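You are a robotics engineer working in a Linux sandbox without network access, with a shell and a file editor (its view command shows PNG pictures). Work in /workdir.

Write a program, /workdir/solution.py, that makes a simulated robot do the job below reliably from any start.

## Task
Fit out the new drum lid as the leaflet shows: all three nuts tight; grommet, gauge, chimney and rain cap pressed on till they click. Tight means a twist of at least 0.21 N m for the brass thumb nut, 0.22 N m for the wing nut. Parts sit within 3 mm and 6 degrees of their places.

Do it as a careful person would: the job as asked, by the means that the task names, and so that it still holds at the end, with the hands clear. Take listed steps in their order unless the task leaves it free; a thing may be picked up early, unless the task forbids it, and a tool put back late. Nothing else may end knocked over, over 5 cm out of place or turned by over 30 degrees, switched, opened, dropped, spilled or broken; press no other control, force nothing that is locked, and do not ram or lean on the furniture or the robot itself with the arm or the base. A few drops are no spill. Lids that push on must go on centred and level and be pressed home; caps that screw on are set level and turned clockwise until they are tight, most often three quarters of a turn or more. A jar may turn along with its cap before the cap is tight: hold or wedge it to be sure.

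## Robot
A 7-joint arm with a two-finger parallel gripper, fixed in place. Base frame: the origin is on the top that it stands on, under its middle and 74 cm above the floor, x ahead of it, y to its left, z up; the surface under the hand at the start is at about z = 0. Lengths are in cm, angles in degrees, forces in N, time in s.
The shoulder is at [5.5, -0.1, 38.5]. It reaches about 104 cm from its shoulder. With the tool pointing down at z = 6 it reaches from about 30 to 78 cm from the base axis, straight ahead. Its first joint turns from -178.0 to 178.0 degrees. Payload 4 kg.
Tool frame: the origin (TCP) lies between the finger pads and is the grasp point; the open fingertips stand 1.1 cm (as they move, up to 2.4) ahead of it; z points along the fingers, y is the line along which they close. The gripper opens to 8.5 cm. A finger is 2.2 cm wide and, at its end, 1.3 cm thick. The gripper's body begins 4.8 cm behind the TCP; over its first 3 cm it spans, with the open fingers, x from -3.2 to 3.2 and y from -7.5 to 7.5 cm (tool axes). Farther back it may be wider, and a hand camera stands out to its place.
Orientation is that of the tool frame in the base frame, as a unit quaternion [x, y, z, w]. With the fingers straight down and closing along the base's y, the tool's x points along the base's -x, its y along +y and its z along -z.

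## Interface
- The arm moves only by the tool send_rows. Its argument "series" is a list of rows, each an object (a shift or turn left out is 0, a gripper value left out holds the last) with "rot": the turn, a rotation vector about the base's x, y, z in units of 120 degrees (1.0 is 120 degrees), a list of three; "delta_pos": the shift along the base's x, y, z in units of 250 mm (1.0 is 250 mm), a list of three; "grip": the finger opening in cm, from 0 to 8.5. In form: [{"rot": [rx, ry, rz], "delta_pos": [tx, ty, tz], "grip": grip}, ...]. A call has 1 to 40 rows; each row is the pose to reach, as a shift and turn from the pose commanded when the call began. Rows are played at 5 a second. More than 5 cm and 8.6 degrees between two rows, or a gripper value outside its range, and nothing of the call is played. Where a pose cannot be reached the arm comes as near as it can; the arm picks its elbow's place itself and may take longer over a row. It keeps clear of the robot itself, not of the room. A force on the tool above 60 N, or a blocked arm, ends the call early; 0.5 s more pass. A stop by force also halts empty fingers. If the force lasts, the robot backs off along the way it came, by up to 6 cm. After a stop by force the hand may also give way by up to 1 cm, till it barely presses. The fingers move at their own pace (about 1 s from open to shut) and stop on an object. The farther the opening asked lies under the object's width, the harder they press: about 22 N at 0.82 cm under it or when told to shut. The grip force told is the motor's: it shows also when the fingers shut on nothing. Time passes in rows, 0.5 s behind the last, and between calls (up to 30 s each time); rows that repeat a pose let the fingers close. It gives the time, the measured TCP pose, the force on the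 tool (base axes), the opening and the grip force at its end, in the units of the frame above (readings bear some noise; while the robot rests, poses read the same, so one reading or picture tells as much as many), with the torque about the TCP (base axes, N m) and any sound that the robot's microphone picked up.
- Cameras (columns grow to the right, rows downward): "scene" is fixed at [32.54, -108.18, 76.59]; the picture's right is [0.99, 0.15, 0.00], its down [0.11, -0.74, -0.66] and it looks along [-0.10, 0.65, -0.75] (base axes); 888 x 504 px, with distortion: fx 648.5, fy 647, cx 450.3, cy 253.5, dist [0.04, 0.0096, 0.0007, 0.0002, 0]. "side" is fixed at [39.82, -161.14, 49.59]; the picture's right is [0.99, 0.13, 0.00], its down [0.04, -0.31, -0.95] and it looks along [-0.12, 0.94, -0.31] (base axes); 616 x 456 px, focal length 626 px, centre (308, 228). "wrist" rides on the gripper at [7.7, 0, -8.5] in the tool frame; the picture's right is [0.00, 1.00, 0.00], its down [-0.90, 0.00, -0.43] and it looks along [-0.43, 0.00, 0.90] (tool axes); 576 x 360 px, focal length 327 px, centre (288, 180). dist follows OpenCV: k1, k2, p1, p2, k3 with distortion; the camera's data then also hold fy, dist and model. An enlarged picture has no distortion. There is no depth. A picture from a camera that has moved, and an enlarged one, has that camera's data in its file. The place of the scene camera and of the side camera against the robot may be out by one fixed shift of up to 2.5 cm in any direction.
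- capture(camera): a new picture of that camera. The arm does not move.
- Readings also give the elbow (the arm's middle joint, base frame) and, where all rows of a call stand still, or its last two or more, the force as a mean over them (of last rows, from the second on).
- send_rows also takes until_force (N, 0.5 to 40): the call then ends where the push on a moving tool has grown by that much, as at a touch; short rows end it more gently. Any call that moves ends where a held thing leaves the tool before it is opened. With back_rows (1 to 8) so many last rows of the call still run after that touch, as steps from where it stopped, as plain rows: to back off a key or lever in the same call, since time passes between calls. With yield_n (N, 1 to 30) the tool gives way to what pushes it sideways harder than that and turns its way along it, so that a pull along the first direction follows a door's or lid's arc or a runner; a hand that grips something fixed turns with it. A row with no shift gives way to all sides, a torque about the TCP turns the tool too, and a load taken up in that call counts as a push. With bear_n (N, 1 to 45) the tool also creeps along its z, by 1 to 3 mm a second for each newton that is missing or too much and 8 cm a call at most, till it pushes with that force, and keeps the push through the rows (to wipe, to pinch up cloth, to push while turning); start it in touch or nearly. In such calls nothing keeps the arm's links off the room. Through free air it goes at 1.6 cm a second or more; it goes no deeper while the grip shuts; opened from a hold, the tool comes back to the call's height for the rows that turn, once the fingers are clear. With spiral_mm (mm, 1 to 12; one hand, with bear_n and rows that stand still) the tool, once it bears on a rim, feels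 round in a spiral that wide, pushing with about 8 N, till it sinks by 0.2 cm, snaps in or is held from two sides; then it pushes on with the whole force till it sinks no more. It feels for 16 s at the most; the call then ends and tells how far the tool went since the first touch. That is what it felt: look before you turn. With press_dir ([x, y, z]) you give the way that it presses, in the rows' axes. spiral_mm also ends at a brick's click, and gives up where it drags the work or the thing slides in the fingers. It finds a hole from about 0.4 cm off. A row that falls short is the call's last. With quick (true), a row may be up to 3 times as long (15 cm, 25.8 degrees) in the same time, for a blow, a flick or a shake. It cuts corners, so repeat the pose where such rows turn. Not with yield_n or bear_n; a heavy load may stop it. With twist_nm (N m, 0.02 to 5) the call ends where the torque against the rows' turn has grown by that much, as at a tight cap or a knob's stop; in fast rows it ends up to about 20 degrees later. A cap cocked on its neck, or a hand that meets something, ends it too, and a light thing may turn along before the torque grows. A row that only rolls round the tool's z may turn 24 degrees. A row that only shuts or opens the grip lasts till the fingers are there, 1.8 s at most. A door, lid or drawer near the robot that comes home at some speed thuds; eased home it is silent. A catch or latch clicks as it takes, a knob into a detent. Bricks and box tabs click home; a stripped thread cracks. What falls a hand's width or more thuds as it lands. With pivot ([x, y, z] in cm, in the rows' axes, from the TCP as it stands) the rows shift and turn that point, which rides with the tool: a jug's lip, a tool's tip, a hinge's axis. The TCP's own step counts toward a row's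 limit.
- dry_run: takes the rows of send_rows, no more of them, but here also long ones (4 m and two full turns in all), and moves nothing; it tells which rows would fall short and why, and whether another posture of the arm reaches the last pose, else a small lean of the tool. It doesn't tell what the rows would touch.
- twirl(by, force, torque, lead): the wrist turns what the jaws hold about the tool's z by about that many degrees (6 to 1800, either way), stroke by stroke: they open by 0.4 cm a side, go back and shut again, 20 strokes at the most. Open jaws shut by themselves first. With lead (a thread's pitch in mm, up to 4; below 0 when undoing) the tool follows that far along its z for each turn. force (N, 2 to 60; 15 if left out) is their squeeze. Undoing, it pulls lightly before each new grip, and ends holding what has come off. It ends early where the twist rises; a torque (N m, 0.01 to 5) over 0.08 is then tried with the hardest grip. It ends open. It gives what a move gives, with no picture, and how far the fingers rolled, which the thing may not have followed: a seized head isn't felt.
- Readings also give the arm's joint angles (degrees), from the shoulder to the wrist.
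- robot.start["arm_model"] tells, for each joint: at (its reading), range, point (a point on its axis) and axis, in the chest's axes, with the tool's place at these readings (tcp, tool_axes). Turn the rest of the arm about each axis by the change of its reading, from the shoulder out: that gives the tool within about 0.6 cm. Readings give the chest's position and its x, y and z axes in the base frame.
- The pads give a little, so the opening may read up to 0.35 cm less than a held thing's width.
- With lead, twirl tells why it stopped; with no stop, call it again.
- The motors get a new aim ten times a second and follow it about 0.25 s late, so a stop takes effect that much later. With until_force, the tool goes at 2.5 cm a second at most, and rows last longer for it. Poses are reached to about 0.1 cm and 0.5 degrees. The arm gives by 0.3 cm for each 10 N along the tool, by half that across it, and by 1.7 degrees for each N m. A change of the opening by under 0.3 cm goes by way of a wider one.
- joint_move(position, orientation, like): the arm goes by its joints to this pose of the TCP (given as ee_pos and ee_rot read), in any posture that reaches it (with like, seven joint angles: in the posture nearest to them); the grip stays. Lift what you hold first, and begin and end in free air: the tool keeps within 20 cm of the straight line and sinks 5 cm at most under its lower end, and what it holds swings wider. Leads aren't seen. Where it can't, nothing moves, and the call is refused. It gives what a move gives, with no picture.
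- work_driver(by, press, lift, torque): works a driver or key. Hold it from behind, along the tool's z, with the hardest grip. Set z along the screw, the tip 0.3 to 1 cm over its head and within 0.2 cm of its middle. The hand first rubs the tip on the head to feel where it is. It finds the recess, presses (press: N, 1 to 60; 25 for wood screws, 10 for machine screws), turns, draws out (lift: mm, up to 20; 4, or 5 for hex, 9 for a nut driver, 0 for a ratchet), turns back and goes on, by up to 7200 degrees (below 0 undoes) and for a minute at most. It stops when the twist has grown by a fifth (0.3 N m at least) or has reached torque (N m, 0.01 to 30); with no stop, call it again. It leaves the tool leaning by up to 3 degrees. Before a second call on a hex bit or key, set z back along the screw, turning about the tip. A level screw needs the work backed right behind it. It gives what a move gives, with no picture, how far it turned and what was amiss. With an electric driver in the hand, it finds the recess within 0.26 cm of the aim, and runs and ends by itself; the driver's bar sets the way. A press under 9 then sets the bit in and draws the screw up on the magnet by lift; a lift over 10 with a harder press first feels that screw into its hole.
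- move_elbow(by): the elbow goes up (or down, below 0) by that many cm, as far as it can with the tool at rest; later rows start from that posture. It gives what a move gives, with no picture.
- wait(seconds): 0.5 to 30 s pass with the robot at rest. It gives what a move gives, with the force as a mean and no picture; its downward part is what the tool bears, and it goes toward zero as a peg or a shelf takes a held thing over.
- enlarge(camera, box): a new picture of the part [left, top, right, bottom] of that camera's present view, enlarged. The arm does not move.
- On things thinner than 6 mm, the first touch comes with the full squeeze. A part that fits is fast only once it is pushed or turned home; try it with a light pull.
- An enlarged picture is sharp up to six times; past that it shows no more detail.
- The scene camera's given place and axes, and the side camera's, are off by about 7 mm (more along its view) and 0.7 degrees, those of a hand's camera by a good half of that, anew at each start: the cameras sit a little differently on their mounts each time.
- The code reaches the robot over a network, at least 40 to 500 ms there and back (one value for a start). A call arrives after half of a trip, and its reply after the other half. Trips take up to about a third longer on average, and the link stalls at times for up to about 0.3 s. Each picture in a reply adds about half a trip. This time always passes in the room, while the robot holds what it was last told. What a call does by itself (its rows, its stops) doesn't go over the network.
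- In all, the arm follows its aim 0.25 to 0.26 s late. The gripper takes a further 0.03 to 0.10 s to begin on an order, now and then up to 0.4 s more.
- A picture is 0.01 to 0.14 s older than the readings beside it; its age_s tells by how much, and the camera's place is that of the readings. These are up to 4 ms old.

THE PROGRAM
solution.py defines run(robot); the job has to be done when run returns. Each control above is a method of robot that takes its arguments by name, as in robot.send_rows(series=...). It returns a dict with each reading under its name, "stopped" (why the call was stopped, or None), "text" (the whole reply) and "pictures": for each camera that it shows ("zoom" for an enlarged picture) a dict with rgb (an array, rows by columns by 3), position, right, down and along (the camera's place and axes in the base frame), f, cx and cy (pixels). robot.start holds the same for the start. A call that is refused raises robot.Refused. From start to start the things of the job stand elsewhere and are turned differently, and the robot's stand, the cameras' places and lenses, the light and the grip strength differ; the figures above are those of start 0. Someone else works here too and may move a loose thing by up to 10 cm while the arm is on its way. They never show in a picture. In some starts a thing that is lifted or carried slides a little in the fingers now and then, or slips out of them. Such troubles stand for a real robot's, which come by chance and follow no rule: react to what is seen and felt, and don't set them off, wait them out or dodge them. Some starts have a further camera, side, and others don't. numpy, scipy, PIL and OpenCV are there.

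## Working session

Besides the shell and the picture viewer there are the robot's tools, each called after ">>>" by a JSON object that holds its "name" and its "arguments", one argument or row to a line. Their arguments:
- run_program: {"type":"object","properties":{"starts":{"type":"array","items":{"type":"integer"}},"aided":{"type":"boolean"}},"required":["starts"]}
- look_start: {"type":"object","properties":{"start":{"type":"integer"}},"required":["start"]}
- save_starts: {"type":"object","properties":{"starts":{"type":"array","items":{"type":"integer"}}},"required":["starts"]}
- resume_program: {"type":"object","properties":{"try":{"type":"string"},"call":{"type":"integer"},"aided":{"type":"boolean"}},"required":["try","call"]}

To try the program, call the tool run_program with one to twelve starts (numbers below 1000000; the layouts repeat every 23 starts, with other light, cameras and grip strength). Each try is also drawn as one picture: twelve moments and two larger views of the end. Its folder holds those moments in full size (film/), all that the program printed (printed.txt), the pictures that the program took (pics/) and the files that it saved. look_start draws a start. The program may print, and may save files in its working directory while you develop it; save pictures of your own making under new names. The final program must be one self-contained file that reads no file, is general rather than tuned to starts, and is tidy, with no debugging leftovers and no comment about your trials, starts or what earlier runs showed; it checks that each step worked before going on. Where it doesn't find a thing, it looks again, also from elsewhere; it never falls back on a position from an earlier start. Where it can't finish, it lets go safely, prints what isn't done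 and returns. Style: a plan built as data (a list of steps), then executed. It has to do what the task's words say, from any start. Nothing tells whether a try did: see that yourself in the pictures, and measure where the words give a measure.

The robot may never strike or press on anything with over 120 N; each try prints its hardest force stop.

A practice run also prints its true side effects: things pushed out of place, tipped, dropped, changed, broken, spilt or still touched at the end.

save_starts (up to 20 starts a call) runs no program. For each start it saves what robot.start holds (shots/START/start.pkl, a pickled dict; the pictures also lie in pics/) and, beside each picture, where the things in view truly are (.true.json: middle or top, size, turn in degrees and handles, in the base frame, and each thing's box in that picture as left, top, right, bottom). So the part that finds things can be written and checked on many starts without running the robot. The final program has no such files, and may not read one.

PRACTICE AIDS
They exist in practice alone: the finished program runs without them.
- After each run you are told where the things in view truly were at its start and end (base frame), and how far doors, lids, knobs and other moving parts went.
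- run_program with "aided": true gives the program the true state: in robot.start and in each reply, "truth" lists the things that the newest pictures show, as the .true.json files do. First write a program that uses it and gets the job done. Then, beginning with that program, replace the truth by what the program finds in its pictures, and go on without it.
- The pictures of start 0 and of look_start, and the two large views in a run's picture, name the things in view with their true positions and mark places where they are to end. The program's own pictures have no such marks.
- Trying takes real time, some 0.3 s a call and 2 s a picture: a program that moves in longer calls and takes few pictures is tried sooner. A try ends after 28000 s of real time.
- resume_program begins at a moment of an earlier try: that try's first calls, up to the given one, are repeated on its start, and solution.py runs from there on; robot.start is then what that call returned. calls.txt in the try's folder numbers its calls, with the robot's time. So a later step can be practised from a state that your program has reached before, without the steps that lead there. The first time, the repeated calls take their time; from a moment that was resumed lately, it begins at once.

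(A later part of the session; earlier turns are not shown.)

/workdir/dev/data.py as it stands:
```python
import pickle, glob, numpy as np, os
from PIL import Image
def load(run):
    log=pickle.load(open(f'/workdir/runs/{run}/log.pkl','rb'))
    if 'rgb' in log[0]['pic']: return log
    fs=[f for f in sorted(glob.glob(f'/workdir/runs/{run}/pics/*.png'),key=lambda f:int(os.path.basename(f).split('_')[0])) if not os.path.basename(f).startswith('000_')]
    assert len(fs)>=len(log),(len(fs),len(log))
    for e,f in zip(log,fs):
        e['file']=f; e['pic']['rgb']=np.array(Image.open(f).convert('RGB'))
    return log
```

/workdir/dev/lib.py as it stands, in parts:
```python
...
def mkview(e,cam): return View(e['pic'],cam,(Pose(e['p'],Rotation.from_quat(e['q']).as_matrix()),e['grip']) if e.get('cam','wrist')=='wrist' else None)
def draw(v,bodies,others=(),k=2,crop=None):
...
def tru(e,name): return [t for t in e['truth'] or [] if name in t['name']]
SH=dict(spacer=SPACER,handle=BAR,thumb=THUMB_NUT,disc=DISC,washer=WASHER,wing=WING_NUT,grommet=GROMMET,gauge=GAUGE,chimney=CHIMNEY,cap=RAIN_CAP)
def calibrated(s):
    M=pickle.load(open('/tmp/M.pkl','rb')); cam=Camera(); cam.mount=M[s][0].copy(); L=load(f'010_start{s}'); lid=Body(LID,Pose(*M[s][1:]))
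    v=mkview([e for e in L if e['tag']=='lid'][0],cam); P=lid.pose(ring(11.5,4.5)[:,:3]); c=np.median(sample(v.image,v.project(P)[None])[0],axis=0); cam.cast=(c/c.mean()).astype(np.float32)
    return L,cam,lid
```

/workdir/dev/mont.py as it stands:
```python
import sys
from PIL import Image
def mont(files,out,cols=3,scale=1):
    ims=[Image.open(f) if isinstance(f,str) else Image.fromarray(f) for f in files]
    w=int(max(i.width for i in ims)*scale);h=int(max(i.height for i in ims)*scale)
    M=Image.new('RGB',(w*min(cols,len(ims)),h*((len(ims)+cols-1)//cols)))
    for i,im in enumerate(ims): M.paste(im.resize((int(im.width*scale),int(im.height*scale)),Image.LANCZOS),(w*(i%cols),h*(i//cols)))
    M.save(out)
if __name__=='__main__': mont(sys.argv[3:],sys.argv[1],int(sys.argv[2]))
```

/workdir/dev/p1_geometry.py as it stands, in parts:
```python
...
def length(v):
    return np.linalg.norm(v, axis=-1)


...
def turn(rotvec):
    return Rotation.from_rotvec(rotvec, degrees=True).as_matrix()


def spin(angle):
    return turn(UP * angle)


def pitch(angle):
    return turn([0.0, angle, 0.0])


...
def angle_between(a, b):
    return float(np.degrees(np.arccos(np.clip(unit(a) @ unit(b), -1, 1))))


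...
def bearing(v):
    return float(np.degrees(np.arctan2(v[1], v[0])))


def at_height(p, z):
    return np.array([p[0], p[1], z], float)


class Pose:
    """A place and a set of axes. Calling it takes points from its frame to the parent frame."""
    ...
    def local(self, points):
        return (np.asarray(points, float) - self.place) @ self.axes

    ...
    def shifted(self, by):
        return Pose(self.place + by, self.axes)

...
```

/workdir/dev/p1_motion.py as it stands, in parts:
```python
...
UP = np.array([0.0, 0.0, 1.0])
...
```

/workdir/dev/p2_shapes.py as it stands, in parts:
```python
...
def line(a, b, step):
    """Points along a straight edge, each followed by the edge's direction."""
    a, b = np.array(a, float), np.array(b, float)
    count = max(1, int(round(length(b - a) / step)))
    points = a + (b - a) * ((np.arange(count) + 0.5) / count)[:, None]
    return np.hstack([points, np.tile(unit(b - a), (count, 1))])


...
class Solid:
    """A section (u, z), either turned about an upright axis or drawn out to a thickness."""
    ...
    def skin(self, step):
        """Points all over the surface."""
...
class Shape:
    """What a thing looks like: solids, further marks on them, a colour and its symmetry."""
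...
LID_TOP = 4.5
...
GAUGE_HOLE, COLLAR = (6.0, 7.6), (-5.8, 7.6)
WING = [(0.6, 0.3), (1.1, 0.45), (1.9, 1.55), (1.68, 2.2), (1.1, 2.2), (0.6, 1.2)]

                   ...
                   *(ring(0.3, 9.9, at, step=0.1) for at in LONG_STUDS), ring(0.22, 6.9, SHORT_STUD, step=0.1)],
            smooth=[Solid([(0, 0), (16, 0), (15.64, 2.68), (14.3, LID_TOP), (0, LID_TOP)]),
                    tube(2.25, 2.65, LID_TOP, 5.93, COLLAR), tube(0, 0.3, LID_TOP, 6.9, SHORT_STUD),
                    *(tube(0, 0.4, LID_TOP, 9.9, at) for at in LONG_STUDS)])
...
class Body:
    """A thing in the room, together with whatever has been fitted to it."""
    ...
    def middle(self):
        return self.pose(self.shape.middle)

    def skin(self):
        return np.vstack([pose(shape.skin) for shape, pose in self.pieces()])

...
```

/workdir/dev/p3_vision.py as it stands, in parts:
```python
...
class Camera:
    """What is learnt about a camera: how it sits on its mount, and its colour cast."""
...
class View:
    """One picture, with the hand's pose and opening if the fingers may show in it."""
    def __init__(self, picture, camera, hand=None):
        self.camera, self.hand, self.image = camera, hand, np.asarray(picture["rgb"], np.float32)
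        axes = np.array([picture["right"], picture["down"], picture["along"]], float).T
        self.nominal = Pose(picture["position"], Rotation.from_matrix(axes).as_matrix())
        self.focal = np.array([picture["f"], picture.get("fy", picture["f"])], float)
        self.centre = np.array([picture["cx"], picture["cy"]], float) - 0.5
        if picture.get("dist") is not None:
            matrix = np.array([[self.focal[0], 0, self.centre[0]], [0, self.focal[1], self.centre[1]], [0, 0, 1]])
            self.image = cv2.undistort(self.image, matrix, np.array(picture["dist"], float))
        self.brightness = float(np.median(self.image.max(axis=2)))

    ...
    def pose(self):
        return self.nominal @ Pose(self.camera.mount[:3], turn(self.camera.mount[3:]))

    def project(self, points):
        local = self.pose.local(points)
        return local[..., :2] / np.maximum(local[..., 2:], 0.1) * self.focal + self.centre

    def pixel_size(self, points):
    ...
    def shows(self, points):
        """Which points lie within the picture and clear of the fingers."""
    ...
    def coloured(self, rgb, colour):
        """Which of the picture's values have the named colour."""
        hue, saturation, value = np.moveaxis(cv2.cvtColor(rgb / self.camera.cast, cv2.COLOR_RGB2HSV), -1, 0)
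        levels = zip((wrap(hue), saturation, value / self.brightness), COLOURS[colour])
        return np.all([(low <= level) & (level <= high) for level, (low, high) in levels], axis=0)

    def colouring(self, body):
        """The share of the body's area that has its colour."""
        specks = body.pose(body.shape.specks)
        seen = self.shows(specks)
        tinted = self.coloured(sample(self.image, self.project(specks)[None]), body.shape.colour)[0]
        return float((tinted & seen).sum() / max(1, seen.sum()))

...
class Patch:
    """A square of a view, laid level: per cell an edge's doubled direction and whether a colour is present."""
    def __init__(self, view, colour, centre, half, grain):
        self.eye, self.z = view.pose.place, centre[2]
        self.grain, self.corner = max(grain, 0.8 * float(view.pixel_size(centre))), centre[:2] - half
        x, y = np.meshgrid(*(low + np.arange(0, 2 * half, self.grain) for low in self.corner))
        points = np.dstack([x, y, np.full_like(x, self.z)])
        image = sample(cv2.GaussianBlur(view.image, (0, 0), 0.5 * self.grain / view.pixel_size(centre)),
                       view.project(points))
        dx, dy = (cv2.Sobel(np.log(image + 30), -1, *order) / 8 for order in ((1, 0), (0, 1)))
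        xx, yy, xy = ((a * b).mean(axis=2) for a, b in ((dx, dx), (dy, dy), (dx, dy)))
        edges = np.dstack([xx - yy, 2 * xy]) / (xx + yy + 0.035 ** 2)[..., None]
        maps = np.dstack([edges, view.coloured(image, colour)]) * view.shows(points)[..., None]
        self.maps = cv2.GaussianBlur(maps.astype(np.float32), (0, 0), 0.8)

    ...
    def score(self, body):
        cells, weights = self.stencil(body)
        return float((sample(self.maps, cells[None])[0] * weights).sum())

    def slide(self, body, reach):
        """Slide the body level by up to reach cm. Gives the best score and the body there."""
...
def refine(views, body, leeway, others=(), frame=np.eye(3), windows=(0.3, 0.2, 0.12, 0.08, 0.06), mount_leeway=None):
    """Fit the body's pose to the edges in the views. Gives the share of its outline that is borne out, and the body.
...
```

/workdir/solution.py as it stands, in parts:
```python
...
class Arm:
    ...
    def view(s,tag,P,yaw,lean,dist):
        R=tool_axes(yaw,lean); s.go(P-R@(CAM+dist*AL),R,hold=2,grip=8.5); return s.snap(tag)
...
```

View /tmp/a.png

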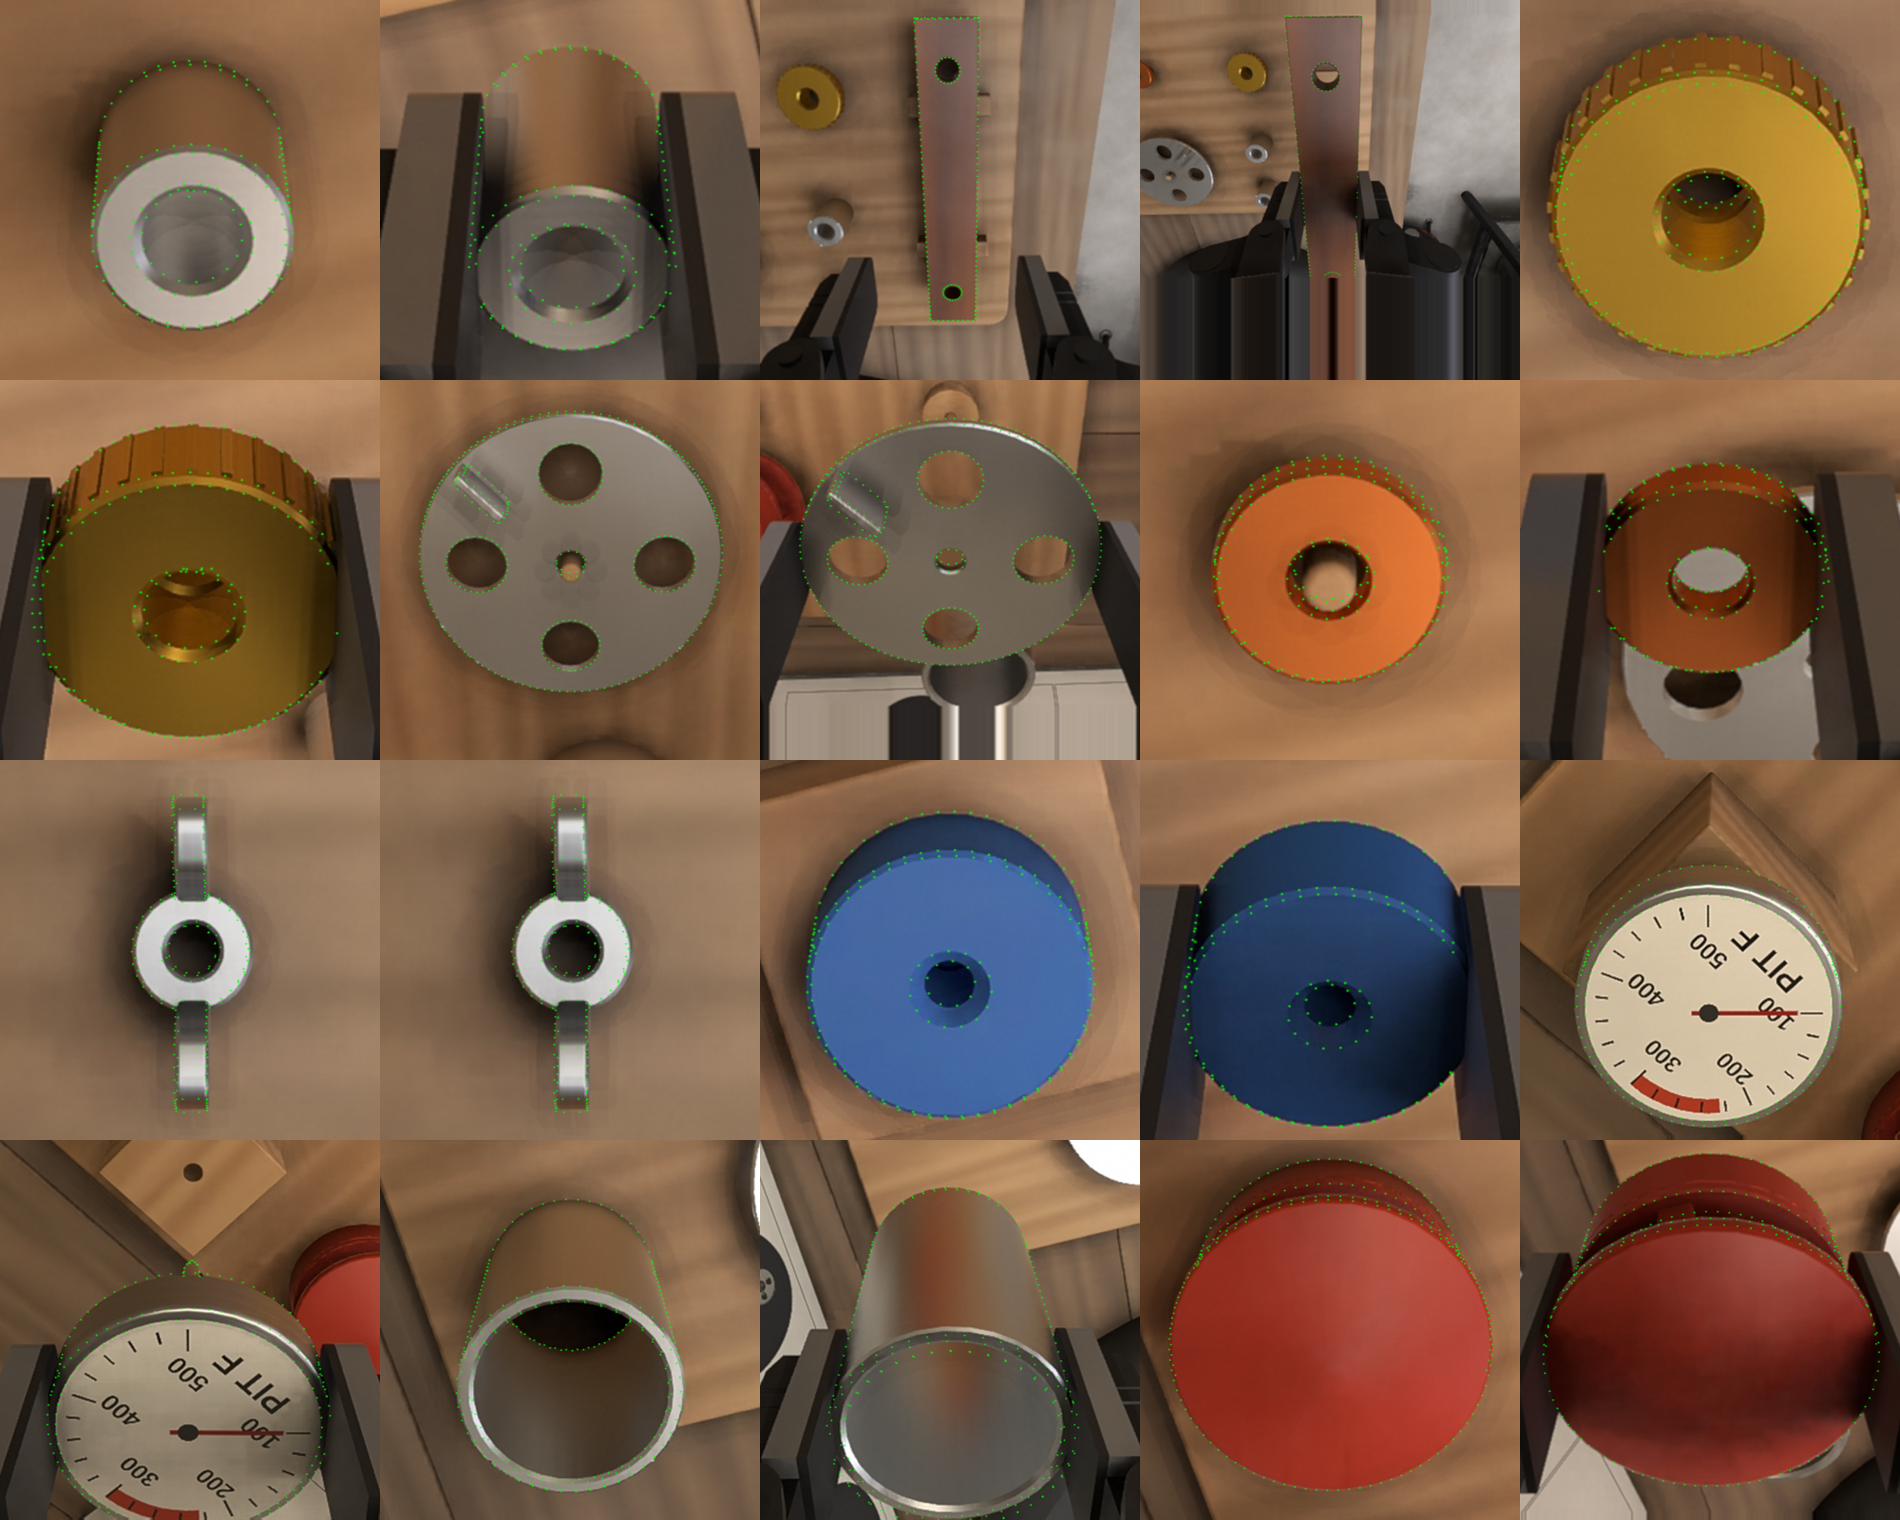

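```bash
cd /workdir/dev; python3 - <<'EOF'
s=open('p2_shapes.py').read()
s=s.replace('''BOARD =''','''LID_BLANK = Shape("black", [DRUM_HEAD], step=1.0)
LEAFLET = Shape("paper", [], period=360,
                marks=[line(a, b, 1.0) for a, b in zip(LEAFLET_CORNERS, np.roll(LEAFLET_CORNERS, 1, axis=0))],
                smooth=[Solid([(-9.6, 0), (9.6, 0), (3.8, 26.5)], thickness=42, angle=90)])
BOARD =''').replace('smooth=[Solid([(0, 0), (16, 0), (15.64, 2.68), (14.3, LID_TOP), (0, LID_TOP)]),\n                    tube','smooth=[DRUM_HEAD, tube').replace('WING = [','''DRUM_HEAD = Solid([(0, 0), (16, 0), (15.64, 2.68), (14.3, LID_TOP), (0, LID_TOP)])
LEAFLET_CORNERS = [(-21, -9.6, 0), (21, -9.6, 0), (21, 3.8, 26.5), (-21, 3.8, 26.5)]
WING = [''')
open('p2_shapes.py','w').write(s)
s=open('p3_vision.py').read()
s=s.replace('''    "wood"''','''    "paper": ((-180, 180), (0.0, 0.35), (1.1, 9.0)),
    "wood"''')
open('p3_vision.py','w').write(s)
EOF
cat > t6.py <<'EOF'
from lib import *
import json
ims=[]
for s in (0,1,2,3,4,5,6,7,8,9,11):
    st=pickle.load(open(f'../shots/{s}/start.pkl','rb')); v=View(st['pictures']['scene'],Camera())
    import glob; T=json.load(open(glob.glob(f'../shots/{s}/**/*scene.true.json',recursive=True)[0])); T=T if isinstance(T,list) else T.get('things',T)
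    B=[]
    for n,sh in (('new drum lid',LID_BLANK),('hardware board',BOARD),('leaflet',LEAFLET)):
        t=[t for t in T if t['name']==n]
        if t: B.append(Body(sh,Pose(at_height(t[0]['centre'],0),spin(t[0].get('yaw',0)))))
    if s in (0,2,7,8): ims.append(draw(v,B,k=1))
mont(ims,'/tmp/a.png',2)
EOF
python3 t6.py
```

```text
(no output)
```

View /tmp/a.png

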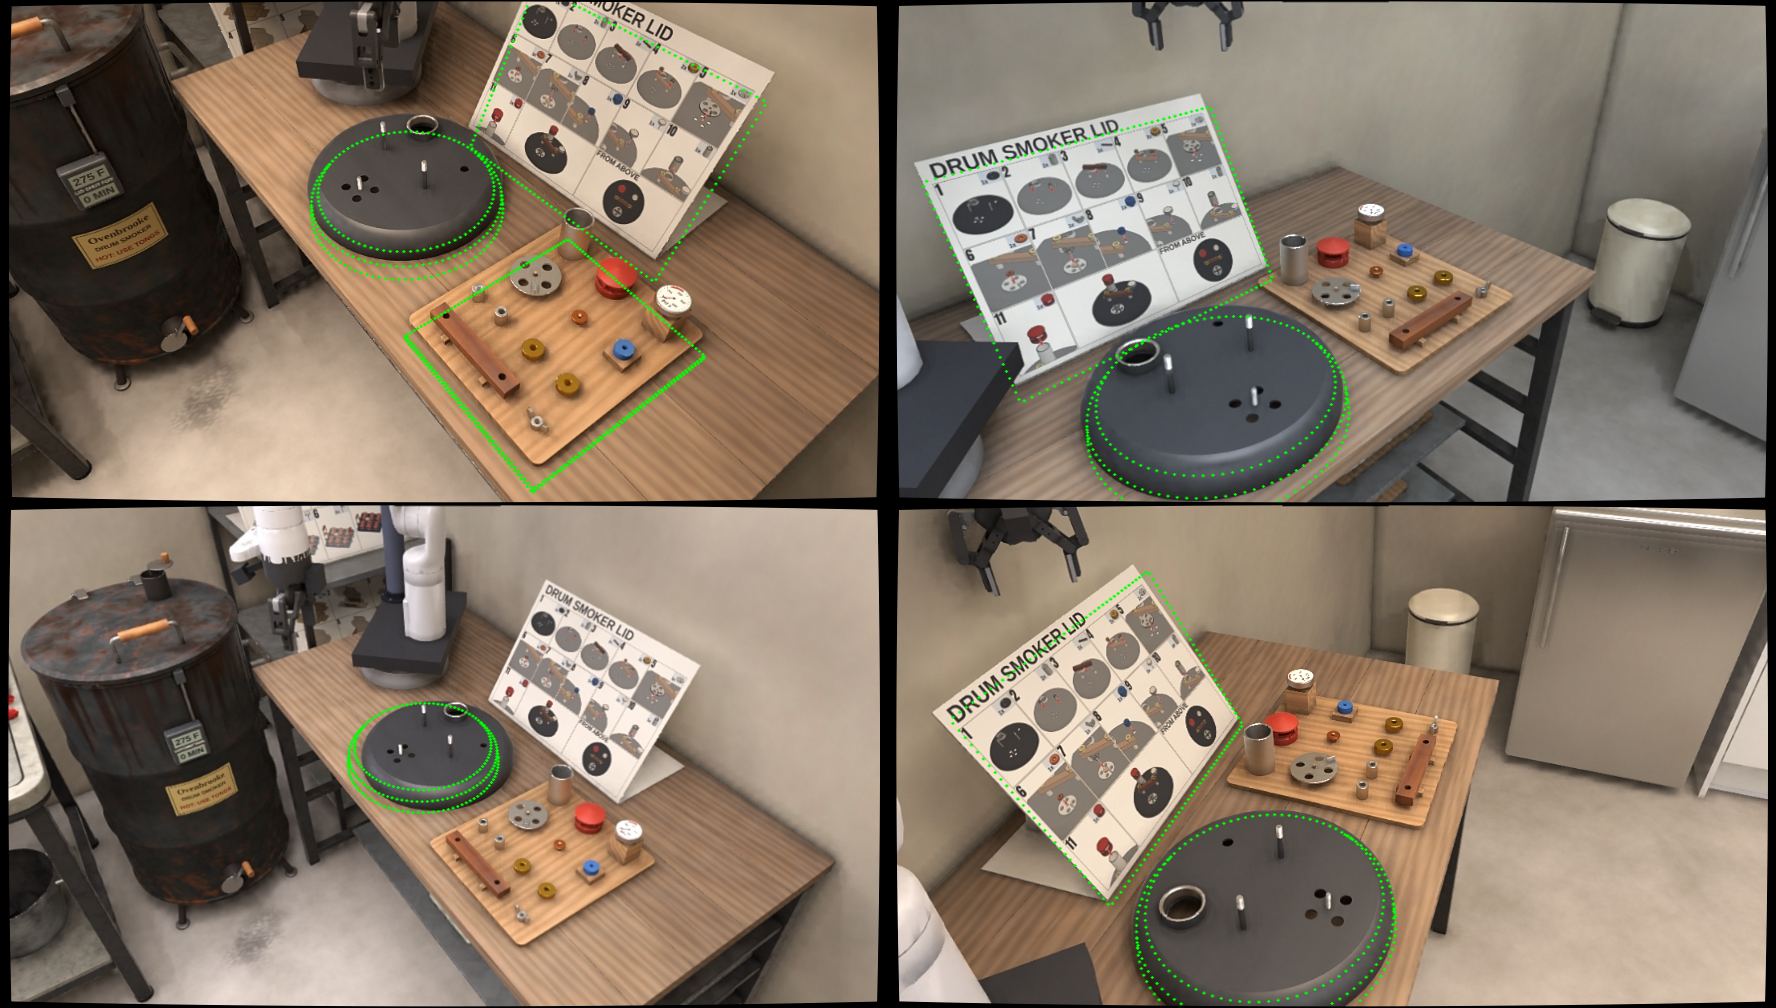

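```bash
cd /workdir/dev; python3 - <<'EOF'
s=open('p3_vision.py').read()
a=s.index('        if picture.get("dist")'); b=s.index('        self.brightness')
s=s[:a]+'''        self.barrel = np.array(picture.get("dist", [0, 0]), float)[:2]
'''+s[b:]
s=s.replace('''        return local[..., :2] / np.maximum(local[..., 2:], 0.1) * self.focal + self.centre
''','''        flat = local[..., :2] / np.maximum(local[..., 2:], 0.1)
        square = np.minimum((flat ** 2).sum(axis=-1, keepdims=True), 1.0)
        return flat * (1 + self.barrel[0] * square + self.barrel[1] * square ** 2) * self.focal + self.centre
''')
s+='''def resting(shape, axes, support):
    """The shape turned to the axes, with its middle over the support point and its lowest point level with it."""
    lowest = (shape.skin @ axes[2]).min()
    return Body(shape, Pose(support - at_height(axes @ shape.middle, lowest), axes))


def upright_postures(shape):
    step = min(20.0, 60 / shape.size + 1)
    return [spin(angle) for angle in np.arange(0, shape.period or 1, step)]


def fallen_postures(shape):
    """The ways a part may lie after a fall."""
    if shape is BAR:
        return [axes @ pitch(slope) @ turn([roll, 0, 0])
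                for axes in upright_postures(shape) for slope in (-14, 0, 14) for roll in (0, 90)]
    twists = {WING_NUT: (0, 60, 90, 120), DISC: (0, 22, 45, 68)}.get(shape, (0,))
    tilts = (20, 40, 65, 90) if shape.reversible else (20, 40, 65, 90, 112, 135, 160, 180)
    return [spin(heading) @ pitch(tilt) @ spin(twist) for tilt in tilts for twist in twists
            for heading in np.linspace(0, 360, 1 + int(20 * np.sin(np.radians(tilt))), endpoint=False)]


def scan(view, shape, postures, centre, radius, grain):
    """The likeliest places and postures of the shape resting within the radius of the centre, best first."""
    patch = Patch(view, shape.colour, centre + UP * min(shape.high[2], 5.0), radius + shape.size, grain)
    height = view.pose.place[2] - centre[2]
    count = int(np.ceil(radius / max(2.0, 3 * grain * height / shape.high[2], 0.25 * shape.size)))
    offsets = (2 * np.arange(count) + 1 - count) * radius / count
    anchors = [centre + [x, y, 0] for x in offsets for y in offsets]
    finds = [patch.slide(resting(shape, axes, anchor), radius / count + grain)
             for anchor in anchors if view.shows(anchor) or count < 3 for axes in postures]
    finds = [patch.slide(body, 4 * grain) for _, body in sorted(finds, key=lambda find: -find[0])[:30]]
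    return [body for _, body in sorted(finds, key=lambda find: -find[0])]


'''
open('p3_vision.py','w').write(s)
EOF
cat > t6.py <<'EOF'
from lib import *
import json,glob
ims=[]
for s in (0,1,2,3,4,5,6,7,8,9,11):
    st=pickle.load(open(f'../shots/{s}/start.pkl','rb')); v=View(st['pictures']['scene'],Camera())
    T=json.load(open(glob.glob(f'../shots/{s}/**/*scene.true.json',recursive=True)[0])); T=T if isinstance(T,list) else T.get('things',T)
    B=[]
    for n,sh in (('new drum lid',LID_BLANK),('hardware board',BOARD),('leaflet',LEAFLET)):
        t=[t for t in T if t['name']==n]; t0=time.time()
        c=np.array([30.,-20,0]) if sh is LID_BLANK else B[0].pose.place
        f=scan(v,sh,upright_postures(sh)[::2],c,60 if sh is LID_BLANK else 50,.5); B.append(f[0])
        P=Patch(v,sh.colour,c+UP*min(5,sh.high[2]),90,.5); sc=[P.score(b) for b in f]; alt=[x for x,b in zip(sc,f) if length(b.middle-f[0].middle)>6]
        print(s,n,f[0].pose.place,round(bearing(f[0].pose.axes[:,0])),t and (t[0]['centre'],t[0].get('yaw')),round(sc[0],2),np.round(alt[:1],2),round(time.time()-t0,1))
    ims.append(draw(v,B,k=1))
mont(ims,'/tmp/a.png',3,.6)
EOF
python3 t6.py
```

```text
0 new drum lid [ 11.95 -27.22   0.  ] 0 ([13.8, -31.8, 5.0], -46.0) 0.82 [0.49] 0.4
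0 hardware board [ 39.13 -53.89   0.  ] 135 ([39.2, -56.9, 2.8], -45.0) 0.78 [0.46] 0.9
0 leaflet [ 15.05 -65.01   0.  ] 136 ([44.4, -21.4, 13.3], -41.0) 0.61 [0.55] 19.0
1 new drum lid [ 13.43 -31.91   0.  ] 0 ([13.9, -33.3, 5.0], -46.0) 0.88 [0.62] 0.4
1 hardware board [ 38.62 -56.6    0.  ] 135 [] 0.79 [0.74] 0.9
1 leaflet [ 13.86 -68.01   0.  ] 136 [] 0.71 [0.62] 20.0
2 new drum lid [ 17.08 -33.96   0.  ] 0 ([14.6, -34.7, 5.0], -45.0) 0.87 [0.28] 0.4
2 hardware board [ 42.3  -56.15   0.  ] 135 [] 0.73 [0.67] 0.9
2 leaflet [ 41.32 -14.81   0.  ] -44 ([37.5, -16.4, 13.3], -44.0) 0.57 [0.49] 13.2
3 new drum lid [ 14.96 -31.41   0.  ] 0 ([14.3, -31.7, 5.0], -44.0) 0.82 [0.48] 0.3
3 hardware board [ 40.16 -57.61   0.  ] 135 ([39.2, -56.9, 2.8], -45.0) 0.79 [0.5] 0.9
3 leaflet [ 45.47 -19.33   0.  ] -39 ([44.0, -20.1, 13.3], -42.0) 0.64 [0.53] 20.2
4 new drum lid [ 15.53 -36.02   0.  ] 0 ([14.8, -33.7, 5.0], -40.0) 0.84 [0.26] 0.3
4 hardware board [ 40.2  -59.19   0.  ] 135 [] 0.76 [0.66] 0.9
4 leaflet [ 47.21 -24.78   0.  ] -44 ([46.3, -23.4, 13.3], -44.0) 0.66 [0.52] 11.5
5 new drum lid [ 11.95 -32.37   0.  ] 0 ([14.9, -32.6, 5.0], -49.0) 0.96 [0.47] 0.3
5 hardware board [ 36.62 -56.03   0.  ] 135 ([39.2, -56.9, 2.8], -45.0) 0.79 [0.68] 0.9
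5 leaflet [ 41.78 -18.57   0.  ] -49 ([44.1, -19.8, 13.3], -48.0) 0.73 [0.59] 10.2
6 new drum lid [ 13.99 -34.46   0.  ] 0 ([14.5, -33.4, 5.0], -46.0) 0.83 [0.28] 0.2
6 hardware board [ 38.66 -57.62   0.  ] 135 ([39.2, -56.9, 2.8], -45.0) 0.8 [0.68] 0.8
6 leaflet [ 44.33 -21.49   0.  ] -44 ([44.0, -21.0, 13.3], -46.0) 0.74 [0.51] 10.0
7 new drum lid [ 18.45 -32.06   0.  ] 0 ([15.5, -33.7, 5.0], -51.0) 0.93 [0.53] 0.2
7 hardware board [ 42.08 -56.19   0.  ] 135 [] 0.79 [0.72] 0.8
7 leaflet [ 48.48 -17.95   0.  ] -44 [] 0.69 [0.56] 16.4
8 new drum lid [ 16.02 -33.46   0.  ] 0 ([15.1, -33.2, 5.0], -44.0) 0.8 [0.38] 0.3
8 hardware board [ 40.7  -57.14   0.  ] 135 [] 0.76 [0.66] 0.8
8 leaflet [ 50.37 -22.15   0.  ] -44 ([47.6, -23.0, 13.3], -43.0) 0.64 [0.59] 11.6
9 new drum lid [ 13.44 -30.84   0.  ] 0 ([13.4, -31.6, 5.0], -44.0) 0.88 [0.53] 0.5
9 hardware board [ 39.66 -56.55   0.  ] 135 [] 0.76 [0.69] 0.8
9 leaflet [ 44.52 -19.37   0.  ] -49 [] 0.65 [0.52] 21.6
11 new drum lid [ 15.44 -33.52   0.  ] 0 ([14.7, -32.4, 5.0], -47.0) 0.8 [0.46] 0.3
11 hardware board [ 36.61 -61.76   0.  ] 135 ([39.2, -56.9, 2.8], -45.0) 0.76 [0.66] 0.9
11 leaflet [ 47.78 -22.46   0.  ] -49 ([45.5, -22.1, 13.3], -48.0) 0.59 [0.52] 13.2
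```

```bash
cd /workdir/dev; python3 - <<'EOF'
s=open('p3_vision.py').read()
s=s.replace('''        maps = np.dstack([edges, view.coloured(image, colour)]) * view.shows(points)[..., None]
''','''        present = view.coloured(image, colour)
        if colour == "print":
            present = 3.0 * present * ndimage.gaussian_filter(length(edges), 3)
        maps = np.dstack([edges, present]) * view.shows(points)[..., None]
''').replace('"paper": ((-180, 180), (0.0, 0.35), (1.1, 9.0))','"print": ((-180, 180), (0.0, 0.3), (0.7, 9.0))').replace('min(20.0, 60 / shape.size + 1)','np.clip(60 / shape.size, 4, 20)')
open('p3_vision.py','w').write(s)
s=open('p2_shapes.py').read()
s=s.replace('Shape("paper"','Shape("print"')
open('p2_shapes.py','w').write(s)
EOF
sed -i 's/upright_postures(sh)\[::2\],c,60 if sh is LID_BLANK else 50,.5)/upright_postures(sh)[::2 if sh is LEAFLET else 1],c,60 if sh is LID_BLANK else 45,.7 if sh is LEAFLET else .5)/; s/90,.5); sc/90,.7 if sh is LEAFLET else .5); sc/; s/middle)>6/middle)>15/' t6.py; python3 t6.py | grep -v "drum lid"
```

```text
0 hardware board [ 35.61 -57.42   0.  ] 136 ([39.2, -56.9, 2.8], -45.0) 0.78 [0.44] 0.9
0 leaflet [ 44.24 -16.69   0.  ] -40 ([44.4, -21.4, 13.3], -41.0) 0.84 [0.65] 6.8
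1 hardware board [ 39.12 -56.6    0.  ] 132 [] 0.79 [0.47] 0.9
1 leaflet [ 46.39 -23.02   0.  ] -48 [] 0.9 [0.76] 7.1
2 hardware board [ 37.76 -60.18   0.  ] 132 [] 0.73 [] 0.9
2 leaflet [ 41.22 -14.77   0.  ] -48 ([37.5, -16.4, 13.3], -44.0) 0.83 [0.74] 5.3
3 hardware board [ 40.16 -57.61   0.  ] 136 ([39.2, -56.9, 2.8], -45.0) 0.77 [0.47] 1.0
3 leaflet [ 45.04 -19.93   0.  ] -40 ([44.0, -20.1, 13.3], -42.0) 0.87 [0.73] 8.0
4 hardware board [ 40.2  -59.19   0.  ] 136 [] 0.77 [] 0.9
4 leaflet [ 47.85 -24.76   0.  ] -48 ([46.3, -23.4, 13.3], -44.0) 0.92 [0.65] 4.6
5 hardware board [ 36.62 -56.03   0.  ] 136 ([39.2, -56.9, 2.8], -45.0) 0.81 [] 0.9
5 leaflet [ 41.14 -18.71   0.  ] -48 ([44.1, -19.8, 13.3], -48.0) 1.03 [0.67] 4.8
6 hardware board [ 38.66 -57.62   0.  ] 136 ([39.2, -56.9, 2.8], -45.0) 0.8 [] 1.0
6 leaflet [ 44.46 -21.38   0.  ] -48 ([44.0, -21.0, 13.3], -46.0) 1.02 [0.73] 4.5
7 hardware board [ 38.06 -60.21   0.  ] 136 [] 0.79 [0.46] 0.8
7 leaflet [ 48.74 -17.23   0.  ] -40 [] 0.98 [0.73] 7.0
8 hardware board [ 40.7  -57.14   0.  ] 136 [] 0.76 [0.49] 1.0
8 leaflet [ 46.8  -22.51   0.  ] -40 ([47.6, -23.0, 13.3], -43.0) 0.88 [0.68] 4.8
9 hardware board [ 39.16 -56.55   0.  ] 136 [] 0.74 [0.45] 1.1
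9 leaflet [ 44.68 -18.78   0.  ] -48 [] 0.94 [0.81] 9.1
11 hardware board [ 36.61 -61.76   0.  ] 136 ([39.2, -56.9, 2.8], -45.0) 0.75 [0.48] 1.0
11 leaflet [ 45.35 -22.2    0.  ] -48 ([45.5, -22.1, 13.3], -48.0) 0.89 [0.82] 5.7
```

```bash
cd /workdir/dev; cat >> p3_vision.py <<'EOF'
def pin_down(views, guesses, others, grain, keep):
    """Settle the height of the guesses, which stem from the first view, fit them to all views and rank them."""
    shape, eye, finds, tried = guesses[0].shape, views[0].pose.place, [], []
    for guess in guesses:
        if len(tried) == keep or any(alike(guess, earlier) for earlier in tried):
            continue
        tried.append(guess)
        patches = [Patch(view, shape.colour, guess.middle, shape.size + 3, grain) for view in views[1:]]
        ray = (eye - guess.middle) / (eye - guess.middle)[2]
        floor = guess.skin()[:, 2].min()
        body = max((guess.at(guess.pose.shifted(ray * rise)) for rise in np.arange(-floor - 0.2, 6 - floor, 2.5 * grain)),
                   key=lambda body: sum(patch.score(body) for patch in patches))
        quality, body = refine(views, body, [0.6, 0.6, 0.6, 10, 10, 10], others,
                               windows=(4 * grain, 3 * grain, 2 * grain, 0.12, 0.08, 0.06))
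        finds.append((quality * min(1.0, 0.3 + 3 * views[0].colouring(body)), body))
    return sorted(finds, key=lambda find: -find[0])


def alike(a, b):
    """Whether two poses of a shape are nearly the same."""
    axes = (2, 0) if a.shape.period else (2,)
    return (length(a.middle - b.middle) < 0.3 * a.shape.size
            and all(angle_between(a.pose.axes[:, k], b.pose.axes[:, k]) < 15 for k in axes))


EOF
cat > t7.py <<'EOF'
from lib import *
ims=[]
for s in range(1,9):
    L,cam,lid=calibrated(s); V=[mkview(e,cam) for e in L if e['tag']=='board'][::-1]; B=[]
    t0=time.time(); c=np.array([41.,-55,0])
    g=scan(V[0],BOARD,upright_postures(BOARD),c,8,.3)[0]; q,b=refine(V,g,[1,1,0,0,0,3],windows=(1,.6,.3,.15)); print(s,'board',round(q,2),b.pose.place,round(bearing(b.pose.axes[:,0]),1),round(time.time()-t0,1))
    for n,sh in SH.items():
        t0=time.time(); G=scan(V[0],sh,upright_postures(sh),b.pose.place+UP*1.5,20,.1); t1=time.time(); F=pin_down(V,G,[],.1,6)
        T=tru(L[6],n); out=[]
        for q,f in F[:4]:
            t=min(T,key=lambda t:length(np.array(t['centre'])-f.middle)) if T else None
            ok=t and length(np.array(t['centre'])-f.middle)<1
            out.append(f"{q:.2f}"+(f"*{f.middle-t['centre']} t{f.pose.tilt:.0f} y{bearing(f.pose.axes[:,0]):.0f}" if ok else f"({f.middle[0]:.0f},{f.middle[1]:.0f})"))
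        print('  ',n,s,*out,'time %.1f %.1f'%(t1-t0,time.time()-t1))
    if s==3: break
EOF
python3 t7.py
```

```text
1 board 0.41 [ 39.19 -56.81  -0.  ] 135.1 0.9
   spacer 1 0.66*[-0.1   0.03 -0.05] t1 y3 0.38(37,-61) 0.32(53,-54) 0.32(37,-72) time 0.5 1.4
   handle 1 0.52*[-0.18 -0.03 -0.01] t11 y135 0.31(33,-68) 0.17(30,-62) 0.15(46,-44) time 5.8 1.6
   thumb 1 0.61*[-0.05  0.02  0.08] t8 y13 0.58*[-0.06  0.01  0.18] t7 y5 0.19(42,-43) 0.16(48,-61) time 0.3 1.5
   disc 1 0.65*[-0.15  0.07 -0.11] t3 y-45 0.63*[-0.14  0.07 -0.12] t3 y44 0.63*[-0.14  0.07 -0.13] t2 y44 0.62*[-0.15  0.08 -0.11] t3 y-134 time 5.5 2.2
   washer 1 0.68*[-0.07  0.09 -0.04] t2 y3 time 0.2 0.2
   wing 1 0.54*[-0.06  0.02 -0.03] t5 y136 0.46*[-0.08  0.07  0.08] t10 y149 0.44*[-0.07  0.05 -0.05] t3 y115 0.40*[-0.08  0.03  0.65] t6 y144 time 2.0 2.0
   grommet 1 0.73*[-0.09  0.04  0.05] t4 y-1 0.12(28,-53) 0.11(43,-56) 0.08(38,-73) time 0.4 1.2
   gauge 1 0.47*[ 0.52  0.42 -0.27] t12 y-2 0.36(41,-43) 0.23(44,-40) 0.19(37,-50) time 1.0 1.6
   chimney 1 0.55*[-0.17  0.02 -0.08] t0 y0 0.37(54,-55) 0.16(37,-52) 0.16(37,-50) time 1.0 1.7
   cap 1 0.68*[-0.14  0.05  0.05] t0 y7 0.09(41,-42) 0.08(55,-55) 0.07(32,-67) time 0.9 2.3
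2 board 0.44 [ 39.27 -56.92   0.  ] 135.1 0.8
   spacer 2 0.62*[-0.04 -0.07 -0.12] t1 y-5 0.37(37,-72) 0.31(34,-51) 0.29(35,-52) time 0.3 1.2
   handle 2 0.48*[-0.   -0.08  0.48] t11 y135 0.29(33,-68) 0.17(30,-63) 0.16(47,-70) time 5.1 1.8
   thumb 2 0.60*[ 0.01 -0.07  0.19] t7 y4 0.59*[ 0.04 -0.1   0.  ] t10 y-13 0.26(45,-37) 0.16(48,-61) time 0.3 1.5
   disc 2 0.61*[-0.09 -0.03 -0.08] t2 y-45 0.61*[-0.08 -0.04 -0.11] t1 y43 0.61*[-0.08 -0.04 -0.12] t1 y-133 0.61*[-0.07 -0.04 -0.12] t1 y47 time 5.1 2.2
   washer 2 0.72*[-0.01  0.01 -0.07] t7 y-2 time 0.2 0.2
   wing 2 0.50*[ 0.02 -0.12 -0.16] t5 y137 0.50*[ 0.02 -0.11 -0.18] t5 y137 0.26(34,-51) 0.26(34,-51) time 2.0 2.1
   grommet 2 0.70*[ 0.   -0.04 -0.04] t3 y-1 0.12(43,-56) 0.12(28,-54) 0.08(38,-73) time 0.3 1.3
   gauge 2 0.49*[ 0.48  0.43 -0.27] t11 y1 0.37(41,-43) 0.19(36,-51) 0.17(37,-50) time 1.0 1.5
   chimney 2 0.53*[-0.13 -0.08 -0.04] t0 y1 0.35(54,-55) 0.18(37,-50) 0.17(37,-52) time 1.1 1.7
   cap 2 0.67*[-0.06 -0.   -0.05] t0 y3 0.08(41,-42) 0.08(55,-55) 0.07(37,-50) time 0.9 2.3
3 board 0.48 [ 39.3 -56.9   0. ] 135.0 0.8
   spacer 3 0.69*[-0.07 -0.   -0.04] t3 y-0 0.45(37,-72) 0.39(37,-61) 0.34(38,-51) time 0.3 1.2
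   handle 3 0.58*[-0.1  -0.14  0.03] t13 y134 0.31(33,-68) 0.19(29,-63) 0.19(29,-64) time 4.9 1.7
   thumb 3 0.65*[-0.04 -0.04 -0.08] t6 y-9 0.63*[-0.01 -0.04  0.17] t7 y9 0.17(48,-61) 0.10(28,-53) time 0.3 1.5
   disc 3 0.72*[-0.06  0.03 -0.14] t2 y-46 0.68*[-0.06  0.03 -0.13] t2 y44 0.68*[-0.07  0.03 -0.13] t2 y-135 0.68*[-0.06  0.03 -0.14] t2 y44 time 4.5 2.0
   washer 3 0.74*[ 0.    0.04 -0.09] t4 y12 time 0.2 0.2
   wing 3 0.61*[-0.05 -0.   -0.11] t4 y134 0.61*[-0.05 -0.   -0.11] t4 y134 0.49*[-0.06 -0.04 -0.13] t7 y149 0.47*[-0.05 -0.04 -0.13] t3 y114 time 1.7 1.7
   grommet 3 0.78*[-0.02 -0.03  0.02] t4 y-1 0.13(43,-56) 0.11(28,-54) 0.10(38,-73) time 0.3 1.1
   gauge 3 0.46*[ 0.19 -0.07 -0.16] t3 y-3 0.38(41,-43) 0.23(36,-51) 0.22(37,-50) time 0.8 1.6
   chimney 3 0.60*[-0.06 -0.01 -0.07] t0 y0 0.45(54,-55) 0.19(37,-50) 0.17(37,-52) time 1.1 1.6
   cap 3 0.75*[-0.03 -0.   -0.01] t0 y3 0.09(55,-55) 0.08(32,-67) 0.08(37,-51) time 0.9 2.1
```

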